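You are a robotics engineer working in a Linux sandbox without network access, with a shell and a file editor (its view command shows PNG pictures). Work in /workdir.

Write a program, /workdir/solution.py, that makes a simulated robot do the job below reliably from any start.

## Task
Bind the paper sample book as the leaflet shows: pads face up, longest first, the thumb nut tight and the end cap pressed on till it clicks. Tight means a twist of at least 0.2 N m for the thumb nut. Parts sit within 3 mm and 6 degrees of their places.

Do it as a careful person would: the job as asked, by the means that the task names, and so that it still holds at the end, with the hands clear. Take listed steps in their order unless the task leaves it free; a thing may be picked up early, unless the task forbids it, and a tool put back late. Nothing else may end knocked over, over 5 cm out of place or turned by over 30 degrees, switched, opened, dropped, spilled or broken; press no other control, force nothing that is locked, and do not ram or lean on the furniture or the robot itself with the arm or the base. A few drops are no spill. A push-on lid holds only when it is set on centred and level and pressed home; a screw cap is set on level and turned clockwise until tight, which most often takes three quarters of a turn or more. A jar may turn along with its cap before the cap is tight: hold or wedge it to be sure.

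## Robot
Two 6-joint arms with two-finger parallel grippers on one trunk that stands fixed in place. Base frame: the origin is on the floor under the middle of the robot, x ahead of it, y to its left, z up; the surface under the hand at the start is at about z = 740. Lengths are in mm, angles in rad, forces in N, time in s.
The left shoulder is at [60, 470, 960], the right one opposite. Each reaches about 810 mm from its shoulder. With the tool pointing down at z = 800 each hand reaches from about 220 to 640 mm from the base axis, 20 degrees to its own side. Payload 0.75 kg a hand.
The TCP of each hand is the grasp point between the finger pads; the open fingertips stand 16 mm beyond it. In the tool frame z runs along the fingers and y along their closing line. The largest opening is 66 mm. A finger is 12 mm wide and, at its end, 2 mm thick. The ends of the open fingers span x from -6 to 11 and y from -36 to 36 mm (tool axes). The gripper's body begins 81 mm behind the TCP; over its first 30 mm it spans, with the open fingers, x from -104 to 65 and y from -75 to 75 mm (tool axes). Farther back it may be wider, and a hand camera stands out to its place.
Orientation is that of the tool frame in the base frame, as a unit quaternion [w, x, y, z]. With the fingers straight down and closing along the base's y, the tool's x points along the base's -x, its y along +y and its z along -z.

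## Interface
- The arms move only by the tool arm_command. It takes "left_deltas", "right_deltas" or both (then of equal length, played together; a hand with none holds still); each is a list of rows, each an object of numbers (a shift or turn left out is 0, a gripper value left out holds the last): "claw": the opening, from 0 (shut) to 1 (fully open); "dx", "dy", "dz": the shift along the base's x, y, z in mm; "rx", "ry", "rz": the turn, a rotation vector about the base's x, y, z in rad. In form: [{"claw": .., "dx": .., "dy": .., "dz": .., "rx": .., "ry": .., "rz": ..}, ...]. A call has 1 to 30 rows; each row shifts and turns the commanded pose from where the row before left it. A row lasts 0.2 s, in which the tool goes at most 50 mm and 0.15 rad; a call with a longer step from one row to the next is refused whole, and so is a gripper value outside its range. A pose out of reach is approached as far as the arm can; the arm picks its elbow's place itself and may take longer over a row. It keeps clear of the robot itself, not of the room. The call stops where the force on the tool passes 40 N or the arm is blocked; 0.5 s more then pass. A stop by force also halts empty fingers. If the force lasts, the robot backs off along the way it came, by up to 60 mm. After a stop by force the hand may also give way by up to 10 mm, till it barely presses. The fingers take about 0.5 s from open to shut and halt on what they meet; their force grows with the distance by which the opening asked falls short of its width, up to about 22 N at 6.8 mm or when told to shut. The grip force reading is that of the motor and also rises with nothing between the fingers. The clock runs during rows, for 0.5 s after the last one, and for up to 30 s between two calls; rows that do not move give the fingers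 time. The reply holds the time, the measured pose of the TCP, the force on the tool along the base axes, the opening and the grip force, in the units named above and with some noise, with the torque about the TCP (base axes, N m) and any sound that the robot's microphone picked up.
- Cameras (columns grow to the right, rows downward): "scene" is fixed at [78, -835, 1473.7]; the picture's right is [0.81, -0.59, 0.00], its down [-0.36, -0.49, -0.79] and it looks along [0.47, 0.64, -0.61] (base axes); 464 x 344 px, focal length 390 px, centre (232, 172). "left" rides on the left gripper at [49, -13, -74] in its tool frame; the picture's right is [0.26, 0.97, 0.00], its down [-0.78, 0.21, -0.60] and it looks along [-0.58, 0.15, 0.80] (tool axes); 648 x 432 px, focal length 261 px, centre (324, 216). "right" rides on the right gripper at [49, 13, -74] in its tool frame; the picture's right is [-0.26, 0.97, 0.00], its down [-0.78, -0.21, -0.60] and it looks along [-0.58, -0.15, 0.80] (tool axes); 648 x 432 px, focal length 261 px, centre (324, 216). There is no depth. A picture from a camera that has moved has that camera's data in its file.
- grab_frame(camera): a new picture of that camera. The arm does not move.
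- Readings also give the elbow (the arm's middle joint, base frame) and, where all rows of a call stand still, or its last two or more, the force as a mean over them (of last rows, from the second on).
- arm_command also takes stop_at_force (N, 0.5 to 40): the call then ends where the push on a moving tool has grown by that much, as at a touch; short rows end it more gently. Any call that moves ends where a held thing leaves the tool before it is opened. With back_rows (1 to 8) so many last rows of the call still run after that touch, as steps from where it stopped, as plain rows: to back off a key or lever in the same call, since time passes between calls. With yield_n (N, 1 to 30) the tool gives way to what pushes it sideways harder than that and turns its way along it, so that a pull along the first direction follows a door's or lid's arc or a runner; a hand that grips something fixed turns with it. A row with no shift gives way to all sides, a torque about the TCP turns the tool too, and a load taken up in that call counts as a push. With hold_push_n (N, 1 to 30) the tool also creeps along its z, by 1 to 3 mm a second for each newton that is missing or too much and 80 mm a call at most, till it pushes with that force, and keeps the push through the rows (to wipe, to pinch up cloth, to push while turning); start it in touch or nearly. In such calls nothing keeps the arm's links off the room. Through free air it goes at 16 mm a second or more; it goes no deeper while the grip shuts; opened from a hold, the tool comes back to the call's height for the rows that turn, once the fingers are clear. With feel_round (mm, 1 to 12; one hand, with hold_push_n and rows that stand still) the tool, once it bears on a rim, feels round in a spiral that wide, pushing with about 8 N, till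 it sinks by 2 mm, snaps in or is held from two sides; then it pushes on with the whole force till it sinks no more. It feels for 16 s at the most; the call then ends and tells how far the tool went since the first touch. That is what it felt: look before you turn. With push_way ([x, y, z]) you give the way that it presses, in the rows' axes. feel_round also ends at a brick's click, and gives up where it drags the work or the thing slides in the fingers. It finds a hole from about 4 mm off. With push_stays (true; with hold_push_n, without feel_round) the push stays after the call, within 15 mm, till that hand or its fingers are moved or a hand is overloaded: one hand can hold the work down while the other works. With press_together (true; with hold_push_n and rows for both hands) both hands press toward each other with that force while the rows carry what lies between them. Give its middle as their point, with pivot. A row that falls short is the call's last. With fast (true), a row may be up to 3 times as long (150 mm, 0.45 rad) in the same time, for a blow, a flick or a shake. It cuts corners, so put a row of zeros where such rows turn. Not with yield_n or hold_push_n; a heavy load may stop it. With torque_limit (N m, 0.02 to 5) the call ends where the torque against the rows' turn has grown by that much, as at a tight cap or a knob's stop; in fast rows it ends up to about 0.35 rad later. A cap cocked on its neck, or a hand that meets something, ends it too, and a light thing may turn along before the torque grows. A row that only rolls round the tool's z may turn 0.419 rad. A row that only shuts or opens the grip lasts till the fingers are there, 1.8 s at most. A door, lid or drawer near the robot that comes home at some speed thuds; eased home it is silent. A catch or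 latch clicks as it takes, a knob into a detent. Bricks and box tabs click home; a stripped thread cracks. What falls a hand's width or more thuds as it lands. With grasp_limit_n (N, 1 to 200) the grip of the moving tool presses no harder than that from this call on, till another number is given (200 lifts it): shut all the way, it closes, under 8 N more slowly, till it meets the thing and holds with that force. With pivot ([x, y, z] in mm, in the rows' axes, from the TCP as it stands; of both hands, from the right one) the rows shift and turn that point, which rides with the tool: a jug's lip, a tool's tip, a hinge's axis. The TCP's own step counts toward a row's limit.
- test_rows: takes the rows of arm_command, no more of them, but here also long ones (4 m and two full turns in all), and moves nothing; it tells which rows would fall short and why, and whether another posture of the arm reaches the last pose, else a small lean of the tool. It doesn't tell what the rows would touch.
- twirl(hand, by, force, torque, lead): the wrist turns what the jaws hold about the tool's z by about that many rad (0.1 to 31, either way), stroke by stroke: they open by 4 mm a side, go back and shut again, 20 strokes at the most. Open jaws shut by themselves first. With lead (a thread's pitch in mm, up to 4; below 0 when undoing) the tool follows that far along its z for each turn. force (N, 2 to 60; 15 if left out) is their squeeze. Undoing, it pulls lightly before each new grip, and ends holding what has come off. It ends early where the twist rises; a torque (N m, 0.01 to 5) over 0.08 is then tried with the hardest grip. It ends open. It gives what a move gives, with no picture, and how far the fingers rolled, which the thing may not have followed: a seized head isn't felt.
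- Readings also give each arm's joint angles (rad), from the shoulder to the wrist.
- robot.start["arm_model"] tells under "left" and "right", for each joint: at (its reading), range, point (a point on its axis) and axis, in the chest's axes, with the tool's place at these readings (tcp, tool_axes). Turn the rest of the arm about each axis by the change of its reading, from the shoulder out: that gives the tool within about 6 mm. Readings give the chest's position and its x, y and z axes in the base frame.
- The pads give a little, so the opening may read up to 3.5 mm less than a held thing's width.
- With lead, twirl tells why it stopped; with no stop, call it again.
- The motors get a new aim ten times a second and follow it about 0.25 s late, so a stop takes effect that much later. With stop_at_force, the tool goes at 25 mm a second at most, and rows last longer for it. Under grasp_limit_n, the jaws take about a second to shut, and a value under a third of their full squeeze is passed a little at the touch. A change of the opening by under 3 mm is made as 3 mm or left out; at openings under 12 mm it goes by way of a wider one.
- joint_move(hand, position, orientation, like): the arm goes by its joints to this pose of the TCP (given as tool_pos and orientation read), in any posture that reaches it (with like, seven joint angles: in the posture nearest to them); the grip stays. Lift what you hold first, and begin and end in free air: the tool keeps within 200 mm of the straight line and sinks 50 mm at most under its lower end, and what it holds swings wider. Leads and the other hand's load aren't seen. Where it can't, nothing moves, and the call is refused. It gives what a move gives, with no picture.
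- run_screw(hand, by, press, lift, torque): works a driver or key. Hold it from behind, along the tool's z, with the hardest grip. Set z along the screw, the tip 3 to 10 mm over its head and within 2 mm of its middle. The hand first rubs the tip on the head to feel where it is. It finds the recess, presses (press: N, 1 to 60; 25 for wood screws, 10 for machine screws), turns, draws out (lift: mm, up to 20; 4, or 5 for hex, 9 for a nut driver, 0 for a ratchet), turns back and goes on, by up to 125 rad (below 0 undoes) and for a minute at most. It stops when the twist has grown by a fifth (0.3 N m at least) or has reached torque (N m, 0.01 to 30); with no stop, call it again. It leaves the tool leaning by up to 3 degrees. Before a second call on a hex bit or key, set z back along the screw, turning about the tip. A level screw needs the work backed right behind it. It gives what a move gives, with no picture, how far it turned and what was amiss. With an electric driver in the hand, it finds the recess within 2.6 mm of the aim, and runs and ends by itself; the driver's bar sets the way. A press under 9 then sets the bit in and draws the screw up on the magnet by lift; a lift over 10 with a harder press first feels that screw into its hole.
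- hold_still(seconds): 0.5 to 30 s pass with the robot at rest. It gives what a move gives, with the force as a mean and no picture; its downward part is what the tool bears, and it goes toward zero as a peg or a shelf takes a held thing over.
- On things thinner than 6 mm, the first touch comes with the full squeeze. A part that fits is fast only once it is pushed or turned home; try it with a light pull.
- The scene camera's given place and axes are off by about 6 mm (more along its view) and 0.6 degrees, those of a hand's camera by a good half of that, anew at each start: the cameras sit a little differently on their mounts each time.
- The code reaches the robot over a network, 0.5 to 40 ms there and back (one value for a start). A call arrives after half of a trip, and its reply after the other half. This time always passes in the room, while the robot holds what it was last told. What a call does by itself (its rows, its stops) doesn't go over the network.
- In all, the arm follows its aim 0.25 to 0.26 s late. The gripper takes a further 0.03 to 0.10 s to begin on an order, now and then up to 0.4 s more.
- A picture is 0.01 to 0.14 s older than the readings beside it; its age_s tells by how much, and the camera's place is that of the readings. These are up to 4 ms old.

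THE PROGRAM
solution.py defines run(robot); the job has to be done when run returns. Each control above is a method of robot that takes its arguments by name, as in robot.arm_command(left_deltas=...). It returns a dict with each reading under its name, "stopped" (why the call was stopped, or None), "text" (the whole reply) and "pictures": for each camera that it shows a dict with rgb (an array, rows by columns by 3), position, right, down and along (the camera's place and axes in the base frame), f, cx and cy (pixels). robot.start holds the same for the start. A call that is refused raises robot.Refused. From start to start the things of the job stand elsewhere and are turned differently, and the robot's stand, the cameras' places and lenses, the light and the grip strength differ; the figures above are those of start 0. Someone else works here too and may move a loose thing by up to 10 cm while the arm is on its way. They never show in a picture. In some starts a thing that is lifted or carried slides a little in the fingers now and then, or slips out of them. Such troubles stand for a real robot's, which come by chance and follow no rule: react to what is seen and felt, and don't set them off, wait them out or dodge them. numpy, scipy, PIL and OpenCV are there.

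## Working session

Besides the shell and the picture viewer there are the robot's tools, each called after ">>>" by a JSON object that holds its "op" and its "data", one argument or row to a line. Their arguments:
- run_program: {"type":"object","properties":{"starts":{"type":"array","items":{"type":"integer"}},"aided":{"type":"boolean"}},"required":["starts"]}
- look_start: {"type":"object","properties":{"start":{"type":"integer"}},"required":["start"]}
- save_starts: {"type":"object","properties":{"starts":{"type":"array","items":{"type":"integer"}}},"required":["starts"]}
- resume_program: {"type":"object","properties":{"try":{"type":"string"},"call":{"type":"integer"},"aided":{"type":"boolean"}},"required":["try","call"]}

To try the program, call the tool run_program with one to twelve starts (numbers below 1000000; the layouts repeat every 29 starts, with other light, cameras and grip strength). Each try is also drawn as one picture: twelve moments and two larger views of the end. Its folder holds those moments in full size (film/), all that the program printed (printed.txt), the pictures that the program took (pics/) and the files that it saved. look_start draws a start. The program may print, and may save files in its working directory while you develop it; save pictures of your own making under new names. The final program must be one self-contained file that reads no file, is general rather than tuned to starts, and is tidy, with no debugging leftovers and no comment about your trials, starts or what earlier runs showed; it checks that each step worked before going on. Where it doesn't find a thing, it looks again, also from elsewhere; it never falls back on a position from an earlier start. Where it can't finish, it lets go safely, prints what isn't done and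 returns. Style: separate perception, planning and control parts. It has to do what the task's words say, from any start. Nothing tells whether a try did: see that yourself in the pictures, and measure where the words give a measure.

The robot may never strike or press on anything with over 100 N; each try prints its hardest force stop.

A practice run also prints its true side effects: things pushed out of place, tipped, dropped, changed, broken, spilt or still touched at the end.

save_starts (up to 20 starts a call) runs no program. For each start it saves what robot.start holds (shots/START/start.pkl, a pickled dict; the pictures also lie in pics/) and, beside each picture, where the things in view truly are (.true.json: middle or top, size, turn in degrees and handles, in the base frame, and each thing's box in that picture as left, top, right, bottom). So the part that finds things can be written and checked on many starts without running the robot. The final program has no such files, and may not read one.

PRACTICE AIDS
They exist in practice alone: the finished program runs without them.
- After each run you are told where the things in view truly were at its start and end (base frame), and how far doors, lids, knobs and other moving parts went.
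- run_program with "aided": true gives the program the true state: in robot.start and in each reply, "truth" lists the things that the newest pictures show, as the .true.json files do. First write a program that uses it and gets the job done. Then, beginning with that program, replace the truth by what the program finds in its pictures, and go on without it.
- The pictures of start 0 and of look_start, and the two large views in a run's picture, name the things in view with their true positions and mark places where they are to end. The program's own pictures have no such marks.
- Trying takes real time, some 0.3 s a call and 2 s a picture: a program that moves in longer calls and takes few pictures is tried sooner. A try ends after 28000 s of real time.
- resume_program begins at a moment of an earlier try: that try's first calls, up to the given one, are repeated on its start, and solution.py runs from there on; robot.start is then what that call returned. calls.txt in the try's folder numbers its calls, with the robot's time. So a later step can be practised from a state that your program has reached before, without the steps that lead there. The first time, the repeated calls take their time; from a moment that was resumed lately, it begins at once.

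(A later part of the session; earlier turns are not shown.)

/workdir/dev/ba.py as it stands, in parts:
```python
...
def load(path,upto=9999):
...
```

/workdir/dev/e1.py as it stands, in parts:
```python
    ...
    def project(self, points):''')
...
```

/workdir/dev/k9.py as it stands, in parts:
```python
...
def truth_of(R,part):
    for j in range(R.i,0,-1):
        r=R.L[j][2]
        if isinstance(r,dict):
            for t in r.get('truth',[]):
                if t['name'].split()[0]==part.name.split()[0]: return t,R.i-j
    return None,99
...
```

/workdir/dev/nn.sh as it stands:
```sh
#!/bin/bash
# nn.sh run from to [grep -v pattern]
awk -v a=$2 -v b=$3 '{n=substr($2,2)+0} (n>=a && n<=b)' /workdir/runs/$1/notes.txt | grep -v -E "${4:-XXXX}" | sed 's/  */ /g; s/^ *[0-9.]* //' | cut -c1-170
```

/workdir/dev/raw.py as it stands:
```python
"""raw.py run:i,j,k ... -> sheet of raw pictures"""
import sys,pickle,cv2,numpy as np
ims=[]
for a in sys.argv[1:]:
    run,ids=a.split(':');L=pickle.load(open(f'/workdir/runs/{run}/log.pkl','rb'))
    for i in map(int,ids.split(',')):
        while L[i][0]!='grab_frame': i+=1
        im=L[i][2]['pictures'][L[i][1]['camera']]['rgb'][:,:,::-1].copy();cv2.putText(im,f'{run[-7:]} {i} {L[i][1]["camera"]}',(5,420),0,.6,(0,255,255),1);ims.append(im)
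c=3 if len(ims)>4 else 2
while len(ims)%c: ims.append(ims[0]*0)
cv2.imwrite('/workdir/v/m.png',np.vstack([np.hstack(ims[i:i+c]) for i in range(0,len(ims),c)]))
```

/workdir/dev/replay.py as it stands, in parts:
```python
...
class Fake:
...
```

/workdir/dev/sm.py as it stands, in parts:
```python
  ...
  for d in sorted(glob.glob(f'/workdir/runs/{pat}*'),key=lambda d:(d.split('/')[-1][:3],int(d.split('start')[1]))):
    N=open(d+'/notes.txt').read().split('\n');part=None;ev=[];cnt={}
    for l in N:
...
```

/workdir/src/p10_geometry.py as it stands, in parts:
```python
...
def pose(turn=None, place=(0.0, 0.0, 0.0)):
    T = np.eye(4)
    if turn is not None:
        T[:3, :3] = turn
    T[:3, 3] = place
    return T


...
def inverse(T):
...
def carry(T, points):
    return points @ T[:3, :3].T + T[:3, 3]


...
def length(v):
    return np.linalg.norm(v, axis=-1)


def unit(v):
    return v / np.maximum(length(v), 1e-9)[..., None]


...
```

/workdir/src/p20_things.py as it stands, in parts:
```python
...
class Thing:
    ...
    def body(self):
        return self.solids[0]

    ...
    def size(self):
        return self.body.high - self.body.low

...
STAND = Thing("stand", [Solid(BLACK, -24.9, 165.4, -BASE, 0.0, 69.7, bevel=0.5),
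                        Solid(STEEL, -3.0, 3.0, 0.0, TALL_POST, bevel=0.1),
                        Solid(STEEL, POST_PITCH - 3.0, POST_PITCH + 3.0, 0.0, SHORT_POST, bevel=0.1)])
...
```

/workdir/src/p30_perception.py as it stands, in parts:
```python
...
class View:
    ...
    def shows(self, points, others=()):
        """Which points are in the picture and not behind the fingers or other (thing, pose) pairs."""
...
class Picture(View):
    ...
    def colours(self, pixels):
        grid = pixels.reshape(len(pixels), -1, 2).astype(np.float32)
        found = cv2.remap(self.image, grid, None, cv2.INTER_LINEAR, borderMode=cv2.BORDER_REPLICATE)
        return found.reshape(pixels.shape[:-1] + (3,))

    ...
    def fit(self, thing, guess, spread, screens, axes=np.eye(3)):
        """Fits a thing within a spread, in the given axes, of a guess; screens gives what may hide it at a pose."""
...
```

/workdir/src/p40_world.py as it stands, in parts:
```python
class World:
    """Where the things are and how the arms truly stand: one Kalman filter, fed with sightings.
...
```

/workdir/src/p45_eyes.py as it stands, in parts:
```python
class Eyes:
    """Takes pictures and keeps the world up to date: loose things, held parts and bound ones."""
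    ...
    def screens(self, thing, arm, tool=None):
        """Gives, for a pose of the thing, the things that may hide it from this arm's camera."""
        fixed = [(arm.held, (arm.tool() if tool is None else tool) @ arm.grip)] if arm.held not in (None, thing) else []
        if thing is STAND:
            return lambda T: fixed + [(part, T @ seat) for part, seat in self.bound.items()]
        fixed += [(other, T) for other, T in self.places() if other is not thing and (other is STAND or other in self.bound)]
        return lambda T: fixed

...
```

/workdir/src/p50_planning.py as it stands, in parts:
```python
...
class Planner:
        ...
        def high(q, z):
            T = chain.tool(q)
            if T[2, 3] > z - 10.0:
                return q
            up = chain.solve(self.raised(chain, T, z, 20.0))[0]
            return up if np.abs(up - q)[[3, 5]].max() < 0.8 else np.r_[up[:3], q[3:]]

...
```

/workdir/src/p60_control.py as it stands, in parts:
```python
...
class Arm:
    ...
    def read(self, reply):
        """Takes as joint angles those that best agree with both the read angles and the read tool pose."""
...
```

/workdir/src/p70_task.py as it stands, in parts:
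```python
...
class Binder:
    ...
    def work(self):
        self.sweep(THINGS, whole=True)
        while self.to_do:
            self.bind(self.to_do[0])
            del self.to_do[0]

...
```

>>> {"op": "run_program", "data": {
  "starts": [49,50,51,52,53,54],
  "aided": true
}}

```text
start 49: the program ran to its end; ended at 1175 s after 896 calls; force stops 0; side effects: none; picture: runs/039_start49/film.png
truly, at the start (base frame, mm): sample book stand middle [464.0, -125.0, 797.0], turned -22.0 degrees; white sample pad middle [471.0, 84.0, 755.0], turned -92.0 degrees; pink sample pad middle [652.0, -304.0, 755.0], turned -98.0 degrees; yellow sample pad middle [483.0, -291.0, 755.0], turned -92.0 degrees; blue sample pad middle [555.0, 76.0, 755.0], turned -97.0 degrees; green sample pad middle [386.0, 91.0, 755.0], turned -92.0 degrees; orange sample pad middle [568.0, -298.0, 755.0], turned -98.0 degrees; purple sample pad middle [475.0, 257.0, 755.0], turned -81.0 degrees; cream sample pad middle [472.0, -497.0, 755.0], turned -111.0 degrees; red sample pad middle [643.0, 278.0, 755.0], turned -80.0 degrees; cover board middle [559.0, 268.0, 754.0], turned -80.0 degrees; clamp plate middle [545.0, -471.0, 750.0], turned 89.0 degrees; thumb nut middle [604.0, -84.0, 747.0], turned -20.0 degrees; end cap middle [342.0, -318.0, 748.0], turned -82.0 degrees; slat rest middle [471.0, 84.0, 746.0], turned -95.0 degrees
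truly, at the end (base frame, mm): sample book stand middle [461.0, -128.0, 797.0], turned -20.0 degrees; white sample pad middle [461.0, -129.0, 757.0], turned -20.0 degrees; pink sample pad middle [455.0, -127.0, 764.0], turned -20.0 degrees; yellow sample pad middle [450.0, -125.0, 771.0], turned -20.0 degrees; blue sample pad middle [445.0, -123.0, 778.0], turned -20.0 degrees; green sample pad middle [440.0, -121.0, 785.0], turned -20.0 degrees; orange sample pad middle [435.0, -120.0, 792.0], turned -20.0 degrees; purple sample pad middle [430.0, -117.0, 799.0], turned -20.0 degrees; red sample pad middle [420.0, -113.0, 813.0], turned -20.0 degrees; cover board middle [415.0, -112.0, 819.0], turned -21.0 degrees; slat rest middle [552.0, -524.0, 746.0], turned -109.0 degrees; slat rest middle [568.0, -298.0, 746.0], turned -94.0 degrees; green quoin middle [554.0, 740.0, 750.0], turned -95.0 degrees; slat rest middle [559.0, 268.0, 746.0], turned -83.0 degrees
The book is bound.
cpu 118

start 50: the program ran to its end; ended at 1319 s after 986 calls; force stops 0; side effects: none; picture: runs/039_start50/film.png
truly, at the start (base frame, mm): sample book stand middle [515.0, -53.0, 797.0], turned -93.0 degrees; white sample pad middle [565.0, 158.0, 755.0], turned -90.0 degrees; pink sample pad middle [575.0, -284.0, 755.0], turned -93.0 degrees; yellow sample pad middle [405.0, -287.0, 755.0], turned -87.0 degrees; blue sample pad middle [650.0, 153.0, 755.0], turned -95.0 degrees; green sample pad middle [480.0, 162.0, 755.0], turned -90.0 degrees; orange sample pad middle [490.0, -285.0, 755.0], turned -93.0 degrees; purple sample pad middle [466.0, 345.0, 755.0], turned -101.0 degrees; cream sample pad middle [427.0, -431.0, 755.0], turned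 -99.0 degrees; red sample pad middle [631.0, 306.0, 755.0], turned -100.0 degrees; cover board middle [548.0, 326.0, 754.0], turned -100.0 degrees; clamp plate middle [703.0, -319.0, 743.0], turned 7.0 degrees; thumb nut middle [605.0, -46.0, 747.0], turned 95.0 degrees; end cap middle [443.0, -142.0, 748.0], turned -159.0 degrees; slat rest middle [490.0, -285.0, 746.0], turned -89.0 degrees; slat rest middle [565.0, 158.0, 746.0], turned -93.0 degrees
truly, at the end (base frame, mm): sample book stand middle [402.0, -13.0, 797.0], turned -37.0 degrees; white sample pad middle [402.0, -13.0, 757.0], turned -37.0 degrees; pink sample pad middle [398.0, -10.0, 764.0], turned -37.0 degrees; yellow sample pad middle [394.0, -7.0, 771.0], turned -37.0 degrees; blue sample pad middle [389.0, -3.0, 778.0], turned -37.0 degrees; green sample pad middle [385.0, 0.0, 785.0], turned -37.0 degrees; orange sample pad middle [381.0, 3.0, 792.0], turned -37.0 degrees; purple sample pad middle [375.0, 6.0, 799.0], turned -37.0 degrees; cream sample pad middle [372.0, 10.0, 806.0], turned -37.0 degrees; red sample pad middle [367.0, 13.0, 813.0], turned -37.0 degrees; cover board middle [363.0, 17.0, 819.0], turned -37.0 degrees; clamp plate middle [358.0, 20.0, 825.0], turned 143.0 degrees; thumb nut middle [347.0, 29.0, 835.0], turned -13.0 degrees; end cap middle [347.0, 29.0, 853.0], turned -173.0 degrees; slat rest middle [511.0, -442.0, 746.0], turned -97.0 degrees; slat rest middle [490.0, -285.0, 746.0], turned -89.0 degrees
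The book is bound.
cpu 172

start 51: the program ran to its end; ended at 1220 s after 900 calls; force stops 0; side effects: none; picture: runs/039_start51/film.png
truly, at the start (base frame, mm): sample book stand middle [395.0, -235.0, 797.0], turned 165.0 degrees; white sample pad middle [501.0, 23.0, 755.0], turned -102.0 degrees; pink sample pad middle [654.0, -405.0, 755.0], turned -95.0 degrees; yellow sample pad middle [484.0, -402.0, 755.0], turned -89.0 degrees; blue sample pad middle [582.0, 1.0, 755.0], turned -107.0 degrees; green sample pad middle [419.0, 46.0, 755.0], turned -102.0 degrees; orange sample pad middle [569.0, -404.0, 755.0], turned -95.0 degrees; purple sample pad middle [462.0, 237.0, 755.0], turned -78.0 degrees; cream sample pad middle [611.0, -555.0, 755.0], turned -93.0 degrees; red sample pad middle [629.0, 266.0, 755.0], turned -77.0 degrees; cover board middle [546.0, 251.0, 754.0], turned -77.0 degrees; clamp plate middle [657.0, -642.0, 743.0], turned 154.0 degrees; thumb nut middle [654.0, -148.0, 747.0], turned -70.0 degrees; end cap middle [396.0, -319.0, 748.0], turned -36.0 degrees; slat rest middle [501.0, 23.0, 746.0], turned -105.0 degrees; slat rest middle [546.0, 251.0, 746.0], turned -80.0 degrees
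truly, at the end (base frame, mm): sample book stand middle [394.0, -243.0, 797.0], turned 160.0 degrees; white sample pad middle [394.0, -244.0, 757.0], turned 160.0 degrees; pink sample pad middle [399.0, -245.0, 764.0], turned 159.0 degrees; yellow sample pad middle [405.0, -247.0, 771.0], turned 160.0 degrees; blue sample pad middle [410.0, -249.0, 778.0], turned 160.0 degrees; green sample pad middle [415.0, -250.0, 785.0], turned 160.0 degrees; orange sample pad middle [420.0, -252.0, 792.0], turned 160.0 degrees; purple sample pad middle [425.0, -255.0, 799.0], turned 160.0 degrees; cream sample pad middle [431.0, -257.0, 806.0], turned 160.0 degrees; red sample pad middle [436.0, -258.0, 813.0], turned 160.0 degrees; cover board middle [440.0, -260.0, 819.0], turned 159.0 degrees; clamp plate middle [447.0, -262.0, 825.0], turned -20.0 degrees; thumb nut middle [460.0, -267.0, 835.0], turned -163.0 degrees; slat rest middle [570.0, -404.0, 746.0], turned -91.0 degrees; slat rest middle [546.0, 251.0, 746.0], turned -80.0 degrees
The book is bound.
cpu 127

start 52: the program ran to its end; ended at 1184 s after 917 calls; force stops 3, the hardest at 48 N; side effects: none; picture: runs/039_start52/film.png
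truly, at the start (base frame, mm): sample book stand middle [426.0, -155.0, 797.0], turned 48.0 degrees; white sample pad middle [534.0, 75.0, 755.0], turned -98.0 degrees; pink sample pad middle [663.0, -376.0, 755.0], turned -97.0 degrees; yellow sample pad middle [494.0, -367.0, 755.0], turned -91.0 degrees; blue sample pad middle [617.0, 59.0, 755.0], turned -103.0 degrees; green sample pad middle [450.0, 92.0, 755.0], turned -98.0 degrees; orange sample pad middle [578.0, -372.0, 755.0], turned -97.0 degrees; purple sample pad middle [505.0, 243.0, 755.0], turned -90.0 degrees; cream sample pad middle [407.0, -542.0, 755.0], turned -84.0 degrees; red sample pad middle [675.0, 237.0, 755.0], turned -89.0 degrees; cover board middle [590.0, 240.0, 754.0], turned -89.0 degrees; clamp plate middle [599.0, -246.0, 743.0], turned 144.0 degrees; thumb nut middle [699.0, -257.0, 747.0], turned 20.0 degrees; green quoin middle [555.0, 740.0, 750.0], turned -95.0 degrees; red quoin middle [551.0, 820.0, 750.0], turned -85.0 degrees; tapered foot stick middle [464.0, 880.0, 748.0], turned -89.0 degrees
truly, at the end (base frame, mm): sample book stand middle [419.0, -159.0, 797.0], turned 46.0 degrees; white sample pad middle [419.0, -160.0, 757.0], turned 46.0 degrees; pink sample pad middle [415.0, -164.0, 764.0], turned 45.0 degrees; yellow sample pad middle [411.0, -167.0, 771.0], turned 46.0 degrees; blue sample pad middle [407.0, -171.0, 778.0], turned 46.0 degrees; green sample pad middle [403.0, -174.0, 785.0], turned 46.0 degrees; orange sample pad middle [399.0, -179.0, 792.0], turned 46.0 degrees; purple sample pad middle [396.0, -182.0, 799.0], turned 46.0 degrees; cream sample pad middle [392.0, -187.0, 806.0], turned 46.0 degrees; red sample pad middle [388.0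, -191.0, 813.0], turned 46.0 degrees; cover board middle [385.0, -195.0, 819.0], turned 46.0 degrees; clamp plate middle [380.0, -200.0, 825.0], turned 46.0 degrees; thumb nut middle [370.0, -210.0, 835.0], turned -111.0 degrees; slat rest middle [491.0, -530.0, 746.0], turned -82.0 degrees; slat rest middle [579.0, -371.0, 746.0], turned -93.0 degrees
The book is bound.
cpu 111

start 53: the program ran to its end; ended at 1281 s after 954 calls; force stops 1, the hardest at 40 N; side effects: none; picture: runs/039_start53/film.png
truly, at the start (base frame, mm): sample book stand middle [622.0, -47.0, 797.0], turned 73.0 degrees; white sample pad middle [587.0, 173.0, 755.0], turned -80.0 degrees; pink sample pad middle [602.0, -279.0, 755.0], turned -104.0 degrees; yellow sample pad middle [434.0, -249.0, 755.0], turned -98.0 degrees; blue sample pad middle [671.0, 184.0, 755.0], turned -85.0 degrees; green sample pad middle [502.0, 162.0, 755.0], turned -80.0 degrees; orange sample pad middle [518.0, -264.0, 755.0], turned -104.0 degrees; purple sample pad middle [455.0, 366.0, 755.0], turned -63.0 degrees; cream sample pad middle [406.0, -461.0, 755.0], turned -92.0 degrees; red sample pad middle [609.0, 439.0, 755.0], turned -62.0 degrees; cover board middle [532.0, 403.0, 754.0], turned -62.0 degrees; clamp plate middle [674.0, -486.0, 743.0], turned -18.0 degrees; thumb nut middle [506.0, -84.0, 747.0], turned -6.0 degrees; end cap middle [383.0, -49.0, 748.0], turned -12.0 degrees; slat rest middle [518.0, -264.0, 746.0], turned -100.0 degrees
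truly, at the end (base frame, mm): sample book stand middle [550.0, -118.0, 797.0], turned 65.0 degrees; white sample pad middle [550.0, -117.0, 757.0], turned 65.0 degrees; cover board middle [530.0, -163.0, 819.0], turned 65.0 degrees; slat rest middle [491.0, -460.0, 746.0], turned -90.0 degrees; slat rest middle [532.0, 403.0, 746.0], turned -65.0 degrees; slat rest middle [518.0, -264.0, 746.0], turned -100.0 degrees
The book is bound.
cpu 116

start 54: the program ran to its end; ended at 1162 s after 884 calls; force stops 0; side effects: none; picture: runs/039_start54/film.png
truly, at the start (base frame, mm): sample book stand middle [417.0, -205.0, 797.0], turned 115.0 degrees; white sample pad middle [471.0, 2.0, 755.0], turned -85.0 degrees; pink sample pad middle [592.0, -434.0, 755.0], turned -100.0 degrees; yellow sample pad middle [424.0, -415.0, 755.0], turned -94.0 degrees; blue sample pad middle [556.0, 5.0, 755.0], turned -90.0 degrees; green sample pad middle [386.0, 0.0, 755.0], turned -85.0 degrees; orange sample pad middle [508.0, -425.0, 755.0], turned -100.0 degrees; purple sample pad middle [451.0, 250.0, 755.0], turned -90.0 degrees; cream sample pad middle [493.0, -562.0, 755.0], turned -94.0 degrees; red sample pad middle [620.0, 245.0, 755.0], turned -89.0 degrees; cover board middle [536.0, 248.0, 754.0], turned -89.0 degrees; clamp plate middle [625.0, -679.0, 743.0], turned -52.0 degrees; thumb nut middle [647.0, -207.0, 747.0], turned 117.0 degrees; slat rest middle [471.0, 2.0, 746.0], turned -88.0 degrees; slat rest middle [536.0, 248.0, 746.0], turned -92.0 degrees; slat rest middle [508.0, -425.0, 746.0], turned -96.0 degrees
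truly, at the end (base frame, mm): sample book stand middle [416.0, -206.0, 797.0], turned 114.0 degrees; white sample pad middle [416.0, -206.0, 757.0], turned 114.0 degrees; pink sample pad middle [418.0, -212.0, 764.0], turned 114.0 degrees; yellow sample pad middle [422.0, -217.0, 771.0], turned 114.0 degrees; blue sample pad middle [424.0, -222.0, 778.0], turned 113.0 degrees; green sample pad middle [425.0, -227.0, 785.0], turned 114.0 degrees; orange sample pad middle [428.0, -232.0, 792.0], turned 114.0 degrees; purple sample pad middle [430.0, -236.0, 799.0], turned 113.0 degrees; cream sample pad middle [432.0, -242.0, 806.0], turned 114.0 degrees; red sample pad middle [434.0, -246.0, 813.0], turned 114.0 degrees; cover board middle [436.0, -251.0, 819.0], turned 113.0 degrees; clamp plate middle [439.0, -258.0, 825.0], turned 114.0 degrees; thumb nut middle [445.0, -270.0, 835.0], turned 23.0 degrees; end cap middle [445.0, -270.0, 853.0], turned 121.0 degrees; slat rest middle [508.0, -425.0, 746.0], turned -96.0 degrees; slat rest middle [578.0, -564.0, 746.0], turned -91.0 degrees
The book is bound.
cpu 137
```

```bash
cd /workdir/dev; python3 sm.py 039 | cut -c1-1000; grep -h -E "THROWN|LIED|no throw" ../runs/039*/notes.txt | sed 's/  */ /g' | cut -c1-170
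```

```text
 90.0 #75 THROWN white 2.00 2.00 truth [ 323. -43. 753. -119. 173.] seen [ 326.12 -43.66 754.96 -119.51 173.29]
 90.0 #75 LIED white
 126.2 #100 THROWN purple 2.00 2.00 truth [ 327. 194. 743. -126. 180.] seen [ 330.62 192.54 742.63 -126.39 180. ]
 144.4 #112 no throw
 195.6 #151 THROWN yellow 2.00 2.00 truth [ 336. -501. 743. -92. 180.] seen [ 331.98 -507.68 745.51 -92.76 180. ]
 110.5 #93 THROWN cover 2.00 2.00 truth [359. 506. 742. -90. 180.] seen [357.43 507.31 741.08 -89.89 0.01]
 149.3 #118 THROWN purple 2.00 2.00 truth [312. 192. 743. 58. 180.] seen [311.85 192.38 743.4 58.71 179.99]
 184.2 #145 THROWN red 2.00 2.00 truth [ 320. 377. 743. -120. 180.] seen [ 319.16 376.51 743.18 -120.25 180. ]
 88.4 #70 THROWN white 2.00 2.00 truth [ 310. -387. 743. 115. 180.] seen [ 315.23 -383.31 744.43 116.34 180. ]
 88.4 #70 LIED white
 124.2 #98 THROWN blue 2.00 2.00 truth [326. -94. 743. 175. 180.] seen [326.71 -88.61 744.83 176.18 180. ]
 158.6 #124 THROWN yellow 2.00 2.00 truth [ 474. -166. 743. 143. 180.] seen [ 476.77 -158.19 743.51 144.39 180. ]
 91.2 #76 THROWN pink 2.00 2.00 truth [ 349. -384. 743. -65. 180.] seen [ 343.75 -384.83 744.77 -64.88 180. ]
 91.2 #76 LIED pink
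 127.8 #101 THROWN yellow 2.00 2.00 truth [314. -46. 743. 173. 180.] seen [309.21 -46.13 743.5 173.55 0. ]
 162.8 #126 THROWN cream 2.00 2.00 truth [ 304. -505. 743. -60. 180.] seen [ 300.32 -507.02 744.22 -59.37 180. ]
 118.0 #98 THROWN green 2.00 2.00 truth [ 364. 102. 743. -114. 180.] seen [ 361.47 100.59 742.79 -113.69 180. ]
 118.0 #98 LIED green
 157.4 #127 THROWN pink 2.00 2.00 truth [ 311. -262. 743. 86. 180.] seen [ 308.2 -264.58 748.68 85.65 180. ]
 193.2 #152 THROWN purple 2.00 2.00 truth [299. -65. 743. 62. 180.] seen [294.4 -66.48 742.99 62.04 180. ]
 86.8 #72 THROWN green 2.00 2.00 truth [ 314. -331. 743. 80. 180.] seen [ 317.05 -330.84 744.98 80.33 180. ]
 86.8 #72 LIED green
 122.7 #99 THROWN purple 2.00 2.00 truth [ 327. 88. 743. -143. 180.] seen [ 332.21 88.63 745.4 -143.31 180. ]
 164.4 #128 THROWN white 2.00 2.00 truth [ 308. -468. 743. -34. 180.] seen [ 311.14 -467.78 744.11 -33.92 0. ]Traceback (most recent call last):
  File "/workdir/dev/sm.py", line 30, in <module>
    picks+=1
    ^^^^^
NameError: name 'picks' is not defined. Did you mean: 'pickle'?
```

```bash
cd /workdir/dev; sed -i 's/part=None;ev=\[\];cnt={}/part=None;ev=[];cnt={};picks=-99/' sm.py; python3 sm.py 039 | sed 's/None#[0-9]*:T [^;]*; //g' | cut -c1-1100
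```

```text
039_start49 1173.2 OK The book is bound. | cpu 118
     None#117:slid3mm1deg; whi#192:gripF; whi#201:pick3; whi#213:slid1mm5deg; blu#393:miss95; blu#393:feel_round; pur#517:joint_move heard: thud stopped (left hand): the held thing left the tool; the commanded ; pur#517:recover; pur#518:sweep; pur#550:pick3; cov#681:miss68; cov#681:feel_round
039_start50 1317.5 OK The book is bound. | cpu 172
     whi#165:miss95; whi#165:feel_round; pin#223:miss95; pin#223:feel_round; blu#294:pull; blu#336:pull; cre#567:slid1mm5deg; cov#649:drag_stand; cov#659:T stand[442.   4. 797. -66.   0.]->[404. -12. 797. -39.   0.]; cov#678:sweep; cla#767:slid3mm5deg; cla#767:miss95; cla#767:feel_round; cla#769:slid2mm5deg; end#979:miss95; end#979:feel_round
039_start51 1218.7 OK The book is bound. | cpu 127
     whi#173:miss95; whi#173:feel_round; yel#302:pick3; ora#449:miss68; ora#449:feel_round; cre#528:slid1mm4deg; red#582:miss95; red#582:feel_round; cov#636:miss68; cov#636:feel_round; end#858:sweep; end#893:miss95; end#893:feel_round
039_start52 1182.7 BAD yellow[-0.1  0.2 -0.5]y0.0t180.0 The book is bound. | cpu 111
     yel#253:miss95; yel#253:feel_round; yel#262:check_seatF; blu#271:pull; cre#478:pull; cre#483: stopped in row 5 (right hand): the force on the tool passed its limit at 40 ; cre#485: stopped in row 4 (right hand): the force on the tool passed its limit at 48 ; cre#487: stopped in row 5 (right hand): the force on the tool passed its limit at 47 ; red#571:T cover[339. -24. 754. -90.   0.]->[339. -25. 745. -90.   0.]; red#577:pull; red#615:pick3; end#910:miss95; end#910:feel_round
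039_start53 1279.3 OK The book is bound. | cpu 116
     blu#299:pull; blu#352:miss95; blu#352:feel_round; gre#403: stopped in row 1 (right hand): the force on the tool passed its limit at 40 ; gre#414:pick3; gre#439:pick4; gre#465:pick5; cre#623:miss95; cre#623:feel_round; thu#816:miss95; thu#816:feel_round
039_start54 1160.3 OK The book is bound. | cpu 137
     None#94: the left wrist leant on something, up to 13 N; None#95: the left wrist leant on something, up to 13 N; None#96: the left wrist leant on something, up to 11 N; None#97:joint_move the left wrist leant on something, up to 8 N; whi#148:sweep; whi#207:pick3; whi#230:pick4; cla#681:miss68; cla#681:feel_round
```

```bash
cd /workdir/dev; ./nn.sh 039_start52 98 101 'turn \[|< move|T '| cut -c1-150;  ./nn.sh 039_start52 228 268 'turn \[|< move|T |reached|grip' | cut -c1-150; python3 - <<'EOF'
import pickle
L=pickle.load(open('/workdir/runs/039_start52/log.pkl','rb'))
print([i for i in range(228,270) if L[i][0]=='grab_frame'])
EOF
```

```text
#98 > inspect R yellow
#101 < observe r yellow sh1.00 sc1.00 sp0.01 mk1.00 (367.8,-52.8,740.0 y173.5 s0.0)
#101 < inspect pic
#101 THROWN yellow 2.00 2.00 truth [314. -46. 743. 173. 180.] seen [309.21 -46.13 743.5 173.55 0. ]
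#101 > approach R cream route[right c11.4 x36 lean11 turn-0 w48 (256.7,-159.8,740.0 y30.0 s0.0)] False
#101 > inspect R cream (403.3,-548.7,767.6 y96.1 s11.5)
#228 > check_seat R pink
#231 < observe r stand sh1.00 sc0.99 sp0.03 mk0.97 (372.8,-207.4,754.0 y48.1 s0.0)
#231 < on_stand pink [-0.61 0.67 7.72 -0.43 -0.25 -0.66] 1
#231 < check_seat True
#231 checkpoint yellow
#231 > bind yellow
#231 > approach R yellow route[right c1.5 x8 lean11 turn-0 w48 ] True
#231 > inspect R yellow (357.5,-52.0,755.5 y-6.4 s11.5)
#235 < observe r yellow sh1.00 sc1.00 sp0.01 mk1.00 (365.1,-52.5,740.0 y173.6 s0.0)
#235 < inspect pic
#238 < observe r yellow sh1.00 sc1.00 sp0.01 mk1.00 (365.2,-52.5,740.0 y173.6 s0.0)
#238 < approach route[right c-0.5 x8 lean11 turn-0 w48 ]
#238 > pick R yellow x8 lean11 turn-0 w48
#242 < set_opening R 0.00 47.10
#244 < pick True
#244 > aim R
#249 < observe r stand sh0.35 sc0.95 sp0.02 mk0.91 (372.9,-207.4,754.0 y48.2 s0.0)
#249 < aim True
#251 < line_up [ 1.74 -0.59 109.48 -0.35 -1.48 -0.02]
#253 < observe r stand sh0.15 sc1.00 sp0.03 mk0.00 (372.9,-207.5,754.0 y48.2 s0.0)
#253 > feel_round
#255 < observe r stand sh0.42 sc0.79 sp0.06 mk0.81 (373.0,-207.4,754.0 y48.2 s0.0)
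#255 > thread R
#257 < thread True
#259 > check_seat R yellow
#262 < observe r stand sh1.00 sc1.00 sp0.02 mk0.96 (373.1,-207.3,754.0 y48.2 s0.0)
#262 < on_stand yellow [ 0.42 0.17 15.09 -0.23 -0.06 0.06] -1
#262 < check_seat False
#262 > inspect R yellow
#266 < observe r yellow sh0.86 sc1.00 sp0.00 mk0.00 (373.2,-206.5,768.9 y48.3 s0.0)
#266 < inspect pic
#266 checkpoint blue
#266 > bind blue
#266 > free blue []
#266 < pull pull[left (608.5,61.1,776.4 y143.3 s34.4) [-85.66 20.16 0. ] None]
#268 > inspect L blue (608.5,61.1,776.4 y143.3 s34.4)
[231, 235, 238, 244, 249, 253, 255, 262, 266]
```

```bash
cd /workdir/dev; python3 raw.py 039_start52:101,235,238,262,266 039_start54:128
```

```text
(no output)
```

View /workdir/v/m.png

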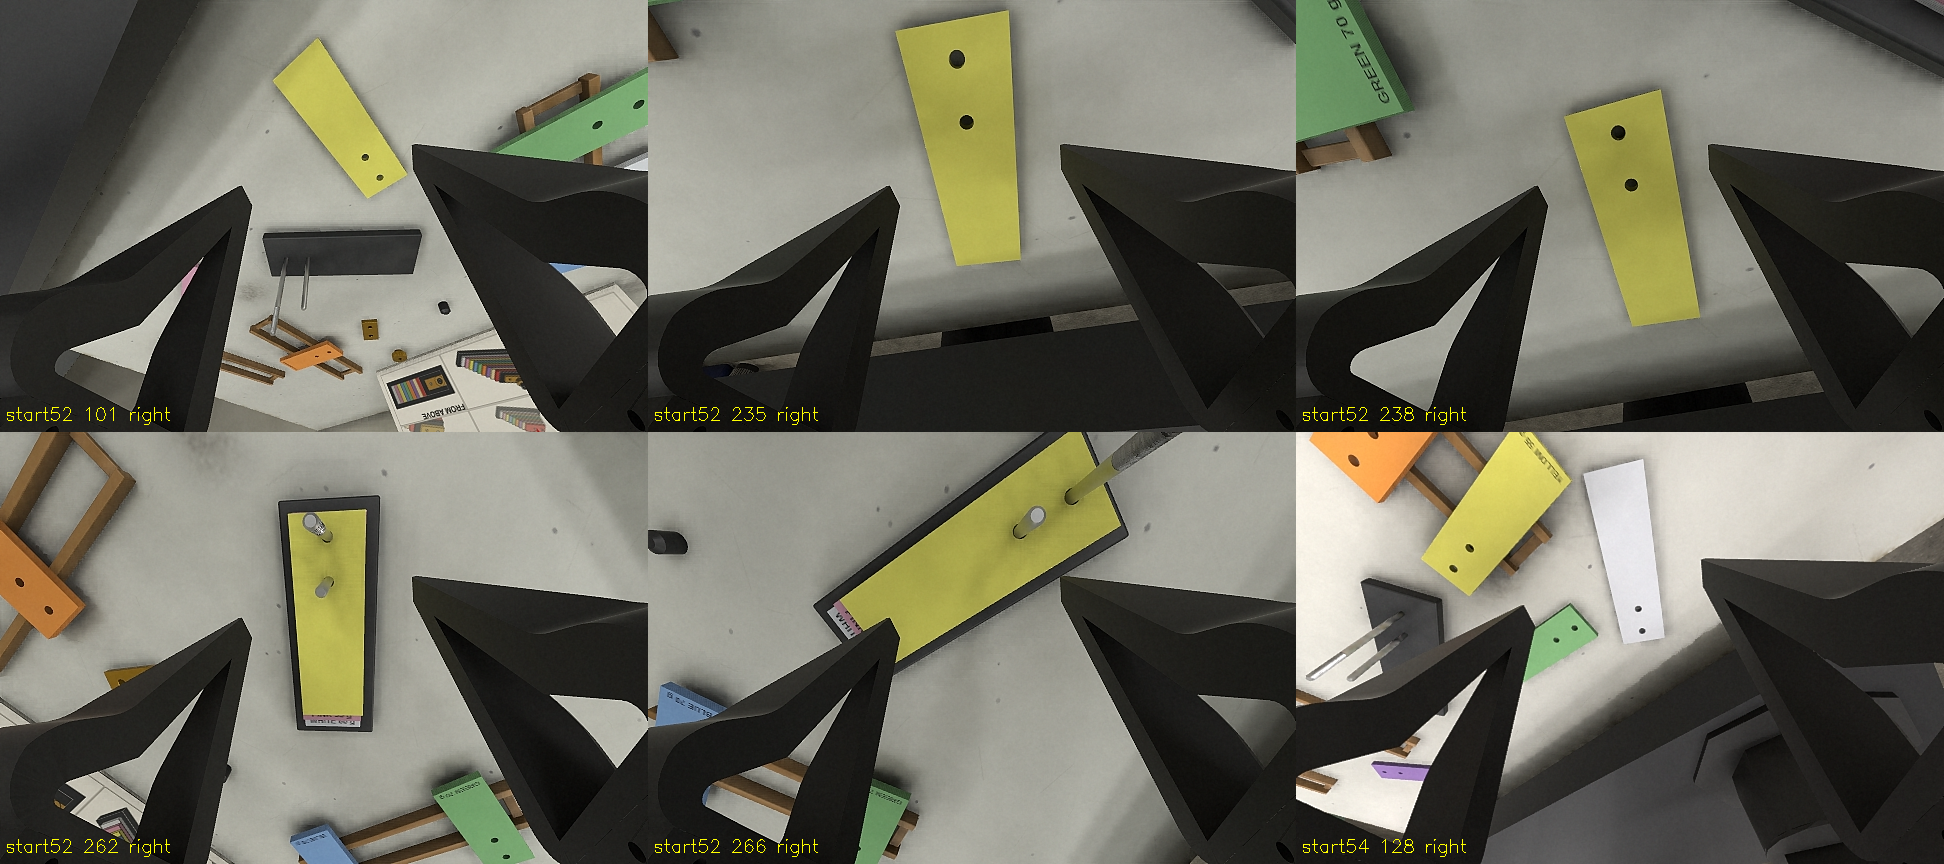

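```bash
cd /workdir; cp -r src old/src_039; cd dev; cat > k11.py <<'EOF'
"""replay runs; dump rectified label patches of accepted sightings"""
from replay import *
import lib,sys,re
from k9_truth import truth_of
XS=np.arange(0.5,26,1.0);YS=np.arange(-22,22.1,1.0)
def go(run):
    out=[];ob=lib.World.observe;os_=lib.Eyes.on_stand;cur={}
    def onpic(i,B,arm,p): cur.update(i=i,B=B,p=p,arm=arm)
    def rec(kind,th,g):
        if not th.labelled: return
        B,p=cur['B'],cur['p'];t,age=truth_of(B.robot,th)
        if t is None or age>0: return
        eye=carry(inverse(g.pose),p.eye);steep=unit(eye-th.body.middle)[2]
        pts=carry(g.pose,np.array([[th.body.high[0]-x,y,th.size[2]*(steep>0)] for x in XS for y in YS]))
        sh=p.shows(pts,B.eyes.screens(th,cur['arm'])(g.pose)).reshape(len(XS),-1)
        px=p.project(pts).reshape(len(XS),-1,2)
        if length(carry(g.pose,th.body.middle)-t['centre'])>25: return
        out.append(dict(run=run,i=cur['i'],kind=kind,name=th.name,side=g.side,score=g.score,d=length(p.eye-g.pose[:3,3]),steep=steep,up=t['tilt']<90,
            patch=p.colours(px),shown=sh,scale=length(px[11,22]-px[0,22])/11))
    def o(s,hand,th,g):
        rec('loose',th,g);return ob(s,hand,th,g)
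    def n(s,arm,p,part,guess,spread):
        g=p.fit(part,s.world.poses[STAND]@guess,spread,s.screens(part,arm))
        if g and g.score>.45: rec('seat',part,g)
        return os_(s,arm,p,part,guess,spread)
    lib.World.observe=o;lib.Eyes.on_stand=n
    R=Fake(run);B=Binder(R);lib.note=lib.checkpoint=lambda *a:None
    f=B.eyes.picture
    def g(arm):
        p=f(arm);onpic(R.i,B,arm,p);return p
    B.eyes.picture=g
    if run.startswith('039'):
        class RR:
            log=[];
            @property
            def seen(s):
                d={}
                for j in range(R.i+1):
                    r=R.L[j][2]
                    if isinstance(r,dict):
                        for t in r.get('truth',[]): d[t['name']]=np.r_[t['centre'],t['yaw'],t['tilt']]
                return {k:v for k,v in d.items() if any(w in k for w in('sample','cover','clamp p','thumb','end cap'))}
        lib._R=RR();exec(open('x_flip.py').read(),vars(lib))
    try: B.work()
    except (Done,Stuck): pass
    lib.World.observe=ob;lib.Eyes.on_stand=os_
    pickle.dump(out,open(f'/workdir/dev/labels/{run}.pkl','wb'));print(run,R.i,len(out),sum(not o['up'] for o in out),flush=True)
for run in sys.argv[1:]: go(run)
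EOF
sed -n '/^def truth_of/,/return None,99/p' k9.py > k9_truth.py; mkdir -p labels
export OMP_NUM_THREADS=1
(for r in 49 50 51; do SRC=/workdir/old/src_039 python3 k11.py 039_start$r; done > labels/a.log 2>&1 &) ; for r in 52 53 54; do SRC=/workdir/old/src_039 python3 k11.py 039_start$r; done; cat labels/a.log
```

```text
039_start52 916 114 14
039_start53 953 115 15
039_start54 883 121 21
039_start49 895 122 10
039_start50 985 118 13
```

```bash
cd /workdir/dev; export OMP_NUM_THREADS=1
(SRC=/workdir/old/src_038 python3 k11.py 038_start{34,36,39,41,42,43} > labels/b.log 2>&1 &) ; SRC=/workdir/old/src_038 timeout 560 python3 k11.py 038_start{44,45,46,48,139}; cat labels/*.log
```

```text
038_start44 699 79 0
038_start45 684 85 0
038_start46 749 95 0
038_start48 785 93 0
038_start139 816 86 0
039_start49 895 122 10
039_start50 985 118 13
039_start51 899 106 13
038_start34 910 102 0
038_start36 761 82 0
038_start39 688 87 0
038_start41 882 76 0
```

```bash
cd /workdir/dev; sleep 60; cat > l1.py <<'EOF'
import pickle,glob,numpy as np,cv2
D=[d for f in sorted(glob.glob('labels/0*.pkl')) for d in pickle.load(open(f,'rb'))]
D=[d for d in D if d['steep']!=0 and abs(d['steep'])>.55]
for d in D: d['marked']=d['up'];d['L']=np.log(d['patch'].mean(-1)+.03)
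def tile(d):
    im=np.clip(d['patch']/np.median(d['patch'].mean(-1))*140,0,255).astype(np.uint8)[:,:,::-1].copy();im[~d['shown']]=(255,0,255)
    im=cv2.resize(im,None,fx=3,fy=3,interpolation=cv2.INTER_NEAREST);cv2.putText(im,f"{d['d']:.0f} {d['side']} {d['name'][:3]}",(2,72),0,.4,(255,255,255),1);return np.pad(im,((1,1),(1,1),(0,0)))
def show(S,c=14):
    ims=[tile(d) for d in S]
    while len(ims)%c: ims.append(ims[0]*0)
    cv2.imwrite('/workdir/v/m.png',np.vstack([np.hstack(ims[i:i+c]) for i in range(0,len(ims),c)]))
if __name__=='__main__':
    rng=np.random.default_rng(0)
    up=[d for d in D if d['up'] and d['shown'].mean()>.6];dn=[d for d in D if not d['up'] and d['shown'].mean()>.6];print(len(up),len(dn))
    show(sorted([up[k] for k in rng.permutation(len(up))[:98]],key=lambda d:d['d'])+sorted(dn,key=lambda d:d['d']))
EOF
python3 l1.py; cat labels/b.log | tail -2
```

```text
1332 64
038_start41 882 76 0
038_start42 773 85 0
```

View /workdir/v/m.png

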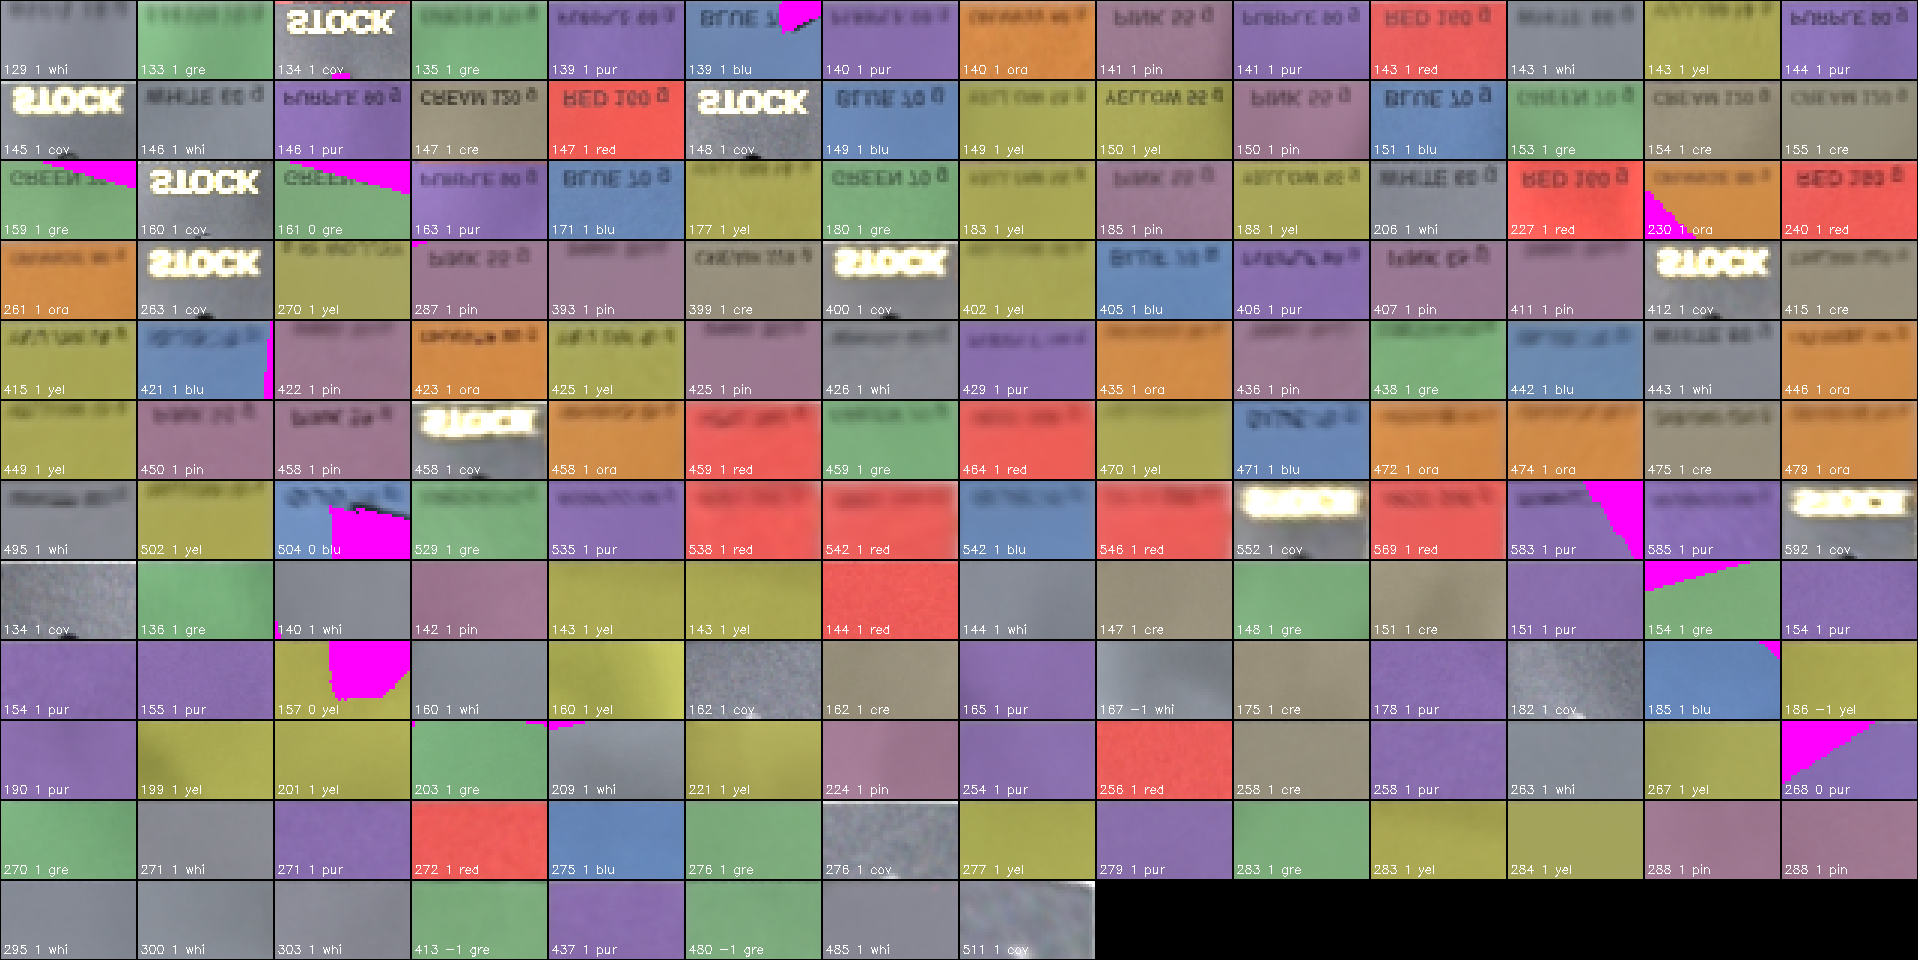

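```bash
cd /workdir/dev; cat > l2.py <<'EOF'
from l1 import *
np.set_printoptions(precision=3,suppress=True,linewidth=200)
def row(d,x,ys):
    k=int(x-.5);return d['L'][k,ys+22].mean(),d['shown'][k,ys+22].all()
def feat(d,xs,gap,spans):
    v=[]
    for x in xs:
        for ys in spans:
            r=[row(d,x+k*gap,ys) for k in range(3)]
            if all(s for _,s in r): v.append(r[0][0]-2*r[1][0]+r[2][0])
    if len(v)<len(xs)*len(spans)/2: return None
    return max(v) if d['name'].startswith('cov') else -min(v)
two=[np.arange(-16,3,2),np.arange(-2,17,2)];one=[np.arange(-14,15,2)]
for nm,a in dict(old=((5.5,),8.5,two),g5=((3.5,5.5,7.5),5,two),g5b=((3.5,5.5),5,two),g4=((3.5,5.5,7.5),4,two),g5one=((3.5,5.5,7.5),5,one),g6=((3.5,5.5),6,two),g5c=((2.5,4.5,6.5),5,two)).items():
    for cov in (0,1):
      for near in (1,0):
        S=[d for d in D if d['name'].startswith('cov')==cov and (d['d']<300)==near]
        u=np.sort([f for d in S if d['up'] and (f:=feat(d,*a)) is not None]);n=np.sort([f for d in S if not d['up'] and (f:=feat(d,*a)) is not None])
        print(nm,'cover' if cov else 'pads ','near' if near else 'far ',len(u),u[:5],np.percentile(u,[5,50]),'| blank',len(n),n[-5:])
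EOF
python3 l2.py
```

```text
old pads  near 555 [0.017 0.033 0.051 0.055 0.055] [0.128 0.229] | blank 54 [0.027 0.044 0.044 0.051 0.056]
old pads  far  677 [0.013 0.017 0.021 0.028 0.028] [0.047 0.188] | blank 5 [-0.006  0.004  0.007  0.011  0.012]
old cover near 79 [0.424 0.465 0.473 0.484 0.49 ] [0.489 0.621] | blank 4 [-0.012  0.011  0.015  0.023]
old cover far  70 [0.298 0.408 0.413 0.46  0.517] [0.485 0.892] | blank 1 [0.098]
g5 pads  near 551 [0.107 0.119 0.121 0.124 0.126] [0.165 0.239] | blank 53 [0.023 0.027 0.032 0.037 0.037]
g5 pads  far  676 [0.077 0.083 0.091 0.094 0.103] [0.141 0.212] | blank 5 [0.002 0.007 0.01  0.011 0.021]
g5 cover near 84 [0.377 0.384 0.42  0.42  0.422] [0.423 0.553] | blank 4 [0.022 0.031 0.037 0.041]
g5 cover far  70 [-0.136 -0.07  -0.012 -0.005  0.061] [0.025 0.546] | blank 1 [0.036]
g5b pads  near 551 [0.107 0.116 0.119 0.119 0.124] [0.158 0.235] | blank 53 [0.018 0.021 0.032 0.037 0.037]
g5b pads  far  676 [0.077 0.083 0.087 0.091 0.094] [0.139 0.211] | blank 5 [0.002 0.007 0.01  0.011 0.018]
g5b cover near 84 [-0.7   -0.635 -0.608 -0.572 -0.549] [-0.547 -0.316] | blank 4 [-0.028  0.031  0.037  0.041]
g5b cover far  70 [-0.87  -0.818 -0.781 -0.76  -0.755] [-0.758 -0.61 ] | blank 1 [0.021]
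g4 pads  near 551 [0.102 0.109 0.111 0.115 0.118] [0.153 0.239] | blank 53 [0.019 0.026 0.028 0.028 0.226]
g4 pads  far  677 [0.058 0.062 0.07  0.074 0.087] [0.116 0.201] | blank 5 [0.003 0.007 0.012 0.016 0.019]
g4 cover near 84 [-0.118 -0.049  0.079  0.107  0.127] [0.129 0.523] | blank 4 [0.015 0.016 0.032 0.054]
g4 cover far  70 [-0.43  -0.398 -0.385 -0.366 -0.365] [-0.365 -0.084] | blank 1 [0.015]
g5one pads  near 530 [0.115 0.115 0.116 0.118 0.125] [0.151 0.21 ] | blank 53 [0.016 0.018 0.026 0.032 0.035]
g5one pads  far  647 [0.049 0.069 0.085 0.092 0.096] [0.135 0.197] | blank 5 [-0.002  0.004  0.007  0.007  0.017]
g5one cover near 83 [0.375 0.383 0.404 0.407 0.409] [0.409 0.523] | blank 4 [0.013 0.016 0.017 0.021]
g5one cover far  67 [-0.227 -0.089 -0.087 -0.075 -0.014] [-0.057  0.476] | blank 1 [0.011]
g6 pads  near 551 [0.104 0.109 0.119 0.12  0.124] [0.16  0.234] | blank 53 [0.022 0.027 0.042 0.043 0.046]
g6 pads  far  675 [0.087 0.095 0.103 0.111 0.121] [0.151 0.213] | blank 5 [0.002 0.006 0.007 0.014 0.025]
g6 cover near 84 [-0.205  0.187  0.257  0.295  0.309] [0.309 0.578] | blank 4 [0.006 0.022 0.027 0.033]
g6 cover far  70 [-0.592 -0.439 -0.434 -0.405 -0.403] [-0.404  0.004] | blank 1 [0.042]
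g5c pads  near 549 [0.109 0.113 0.117 0.117 0.119] [0.156 0.222] | blank 53 [0.019 0.034 0.035 0.037 0.117]
g5c pads  far  676 [0.074 0.076 0.092 0.098 0.109] [0.144 0.214] | blank 5 [0.003 0.01  0.013 0.016 0.023]
g5c cover near 84 [-0.355  0.018  0.128  0.139  0.151] [0.154 0.561] | blank 4 [0.009 0.015 0.02  0.05 ]
g5c cover far  70 [-0.603 -0.428 -0.419 -0.413 -0.383] [-0.399 -0.055] | blank 1 [0.029]
```

```bash
cd /workdir/dev; sed -i "s/return max(v) if d\['name'\].startswith('cov') else -min(v)/return np.abs(v).max()/; s/^for nm,a in dict(.*/for nm,a in dict(a=((3.5,5.5),5,two),b=((3.5,5.5),6,two),c=((3.5,5.5,7.5),5,two),d=((3.5,6.5),5,two),e=((3.5,6.5),6,two)).items():/" l2.py; python3 l2.py
```

```text
a pads  near 551 [0.107 0.116 0.119 0.119 0.124] [0.161 0.235] | blank 53 [0.032 0.037 0.037 0.046 0.806]
a pads  far  676 [0.077 0.083 0.087 0.091 0.094] [0.141 0.212] | blank 5 [0.009 0.01  0.01  0.011 0.018]
a cover near 84 [0.449 0.536 0.552 0.576 0.581] [0.585 0.826] | blank 4 [0.037 0.041 0.056 0.057]
a cover far  70 [0.522 0.651 0.71  0.723 0.788] [0.752 1.024] | blank 1 [0.022]
b pads  near 551 [0.104 0.109 0.119 0.12  0.124] [0.16  0.234] | blank 53 [0.042 0.043 0.046 0.053 0.755]
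b pads  far  675 [0.087 0.095 0.103 0.111 0.121] [0.151 0.213] | blank 5 [0.006 0.007 0.012 0.014 0.025]
b cover near 84 [0.735 0.763 0.87  0.95  0.963] [0.967 1.194] | blank 4 [0.027 0.033 0.052 0.052]
b cover far  70 [0.453 0.636 0.646 0.698 0.966] [0.819 1.151] | blank 1 [0.042]
c pads  near 551 [0.107 0.119 0.121 0.124 0.126] [0.165 0.239] | blank 53 [0.032 0.037 0.037 0.046 0.806]
c pads  far  676 [0.077 0.083 0.091 0.094 0.103] [0.141 0.212] | blank 5 [0.009 0.01  0.01  0.011 0.021]
c cover near 84 [0.449 0.536 0.552 0.576 0.581] [0.585 0.826] | blank 4 [0.037 0.041 0.056 0.057]
c cover far  70 [0.522 0.788 0.815 0.824 0.843] [0.833 1.024] | blank 1 [0.036]
d pads  near 551 [0.103 0.106 0.111 0.111 0.111] [0.138 0.21 ] | blank 53 [0.032 0.035 0.037 0.046 0.706]
d pads  far  677 [0.067 0.073 0.078 0.087 0.091] [0.137 0.199] | blank 5 [0.006 0.008 0.011 0.013 0.023]
d cover near 84 [0.512 0.534 0.542 0.553 0.564] [0.564 0.71 ] | blank 4 [0.02  0.02  0.036 0.048]
d cover far  70 [0.522 0.695 0.71  0.723 0.788] [0.752 1.024] | blank 1 [0.029]
e pads  near 551 [0.1   0.102 0.107 0.114 0.116] [0.144 0.216] | blank 53 [0.039 0.042 0.046 0.053 0.727]
e pads  far  675 [0.079 0.083 0.099 0.101 0.114] [0.146 0.199] | blank 5 [0.007 0.008 0.012 0.014 0.022]
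e cover near 84 [0.735 0.763 0.87  0.95  0.963] [0.967 1.194] | blank 4 [0.024 0.033 0.039 0.052]
e cover far  70 [0.456 0.857 0.866 0.873 0.966] [0.915 1.151] | blank 1 [0.049]
```

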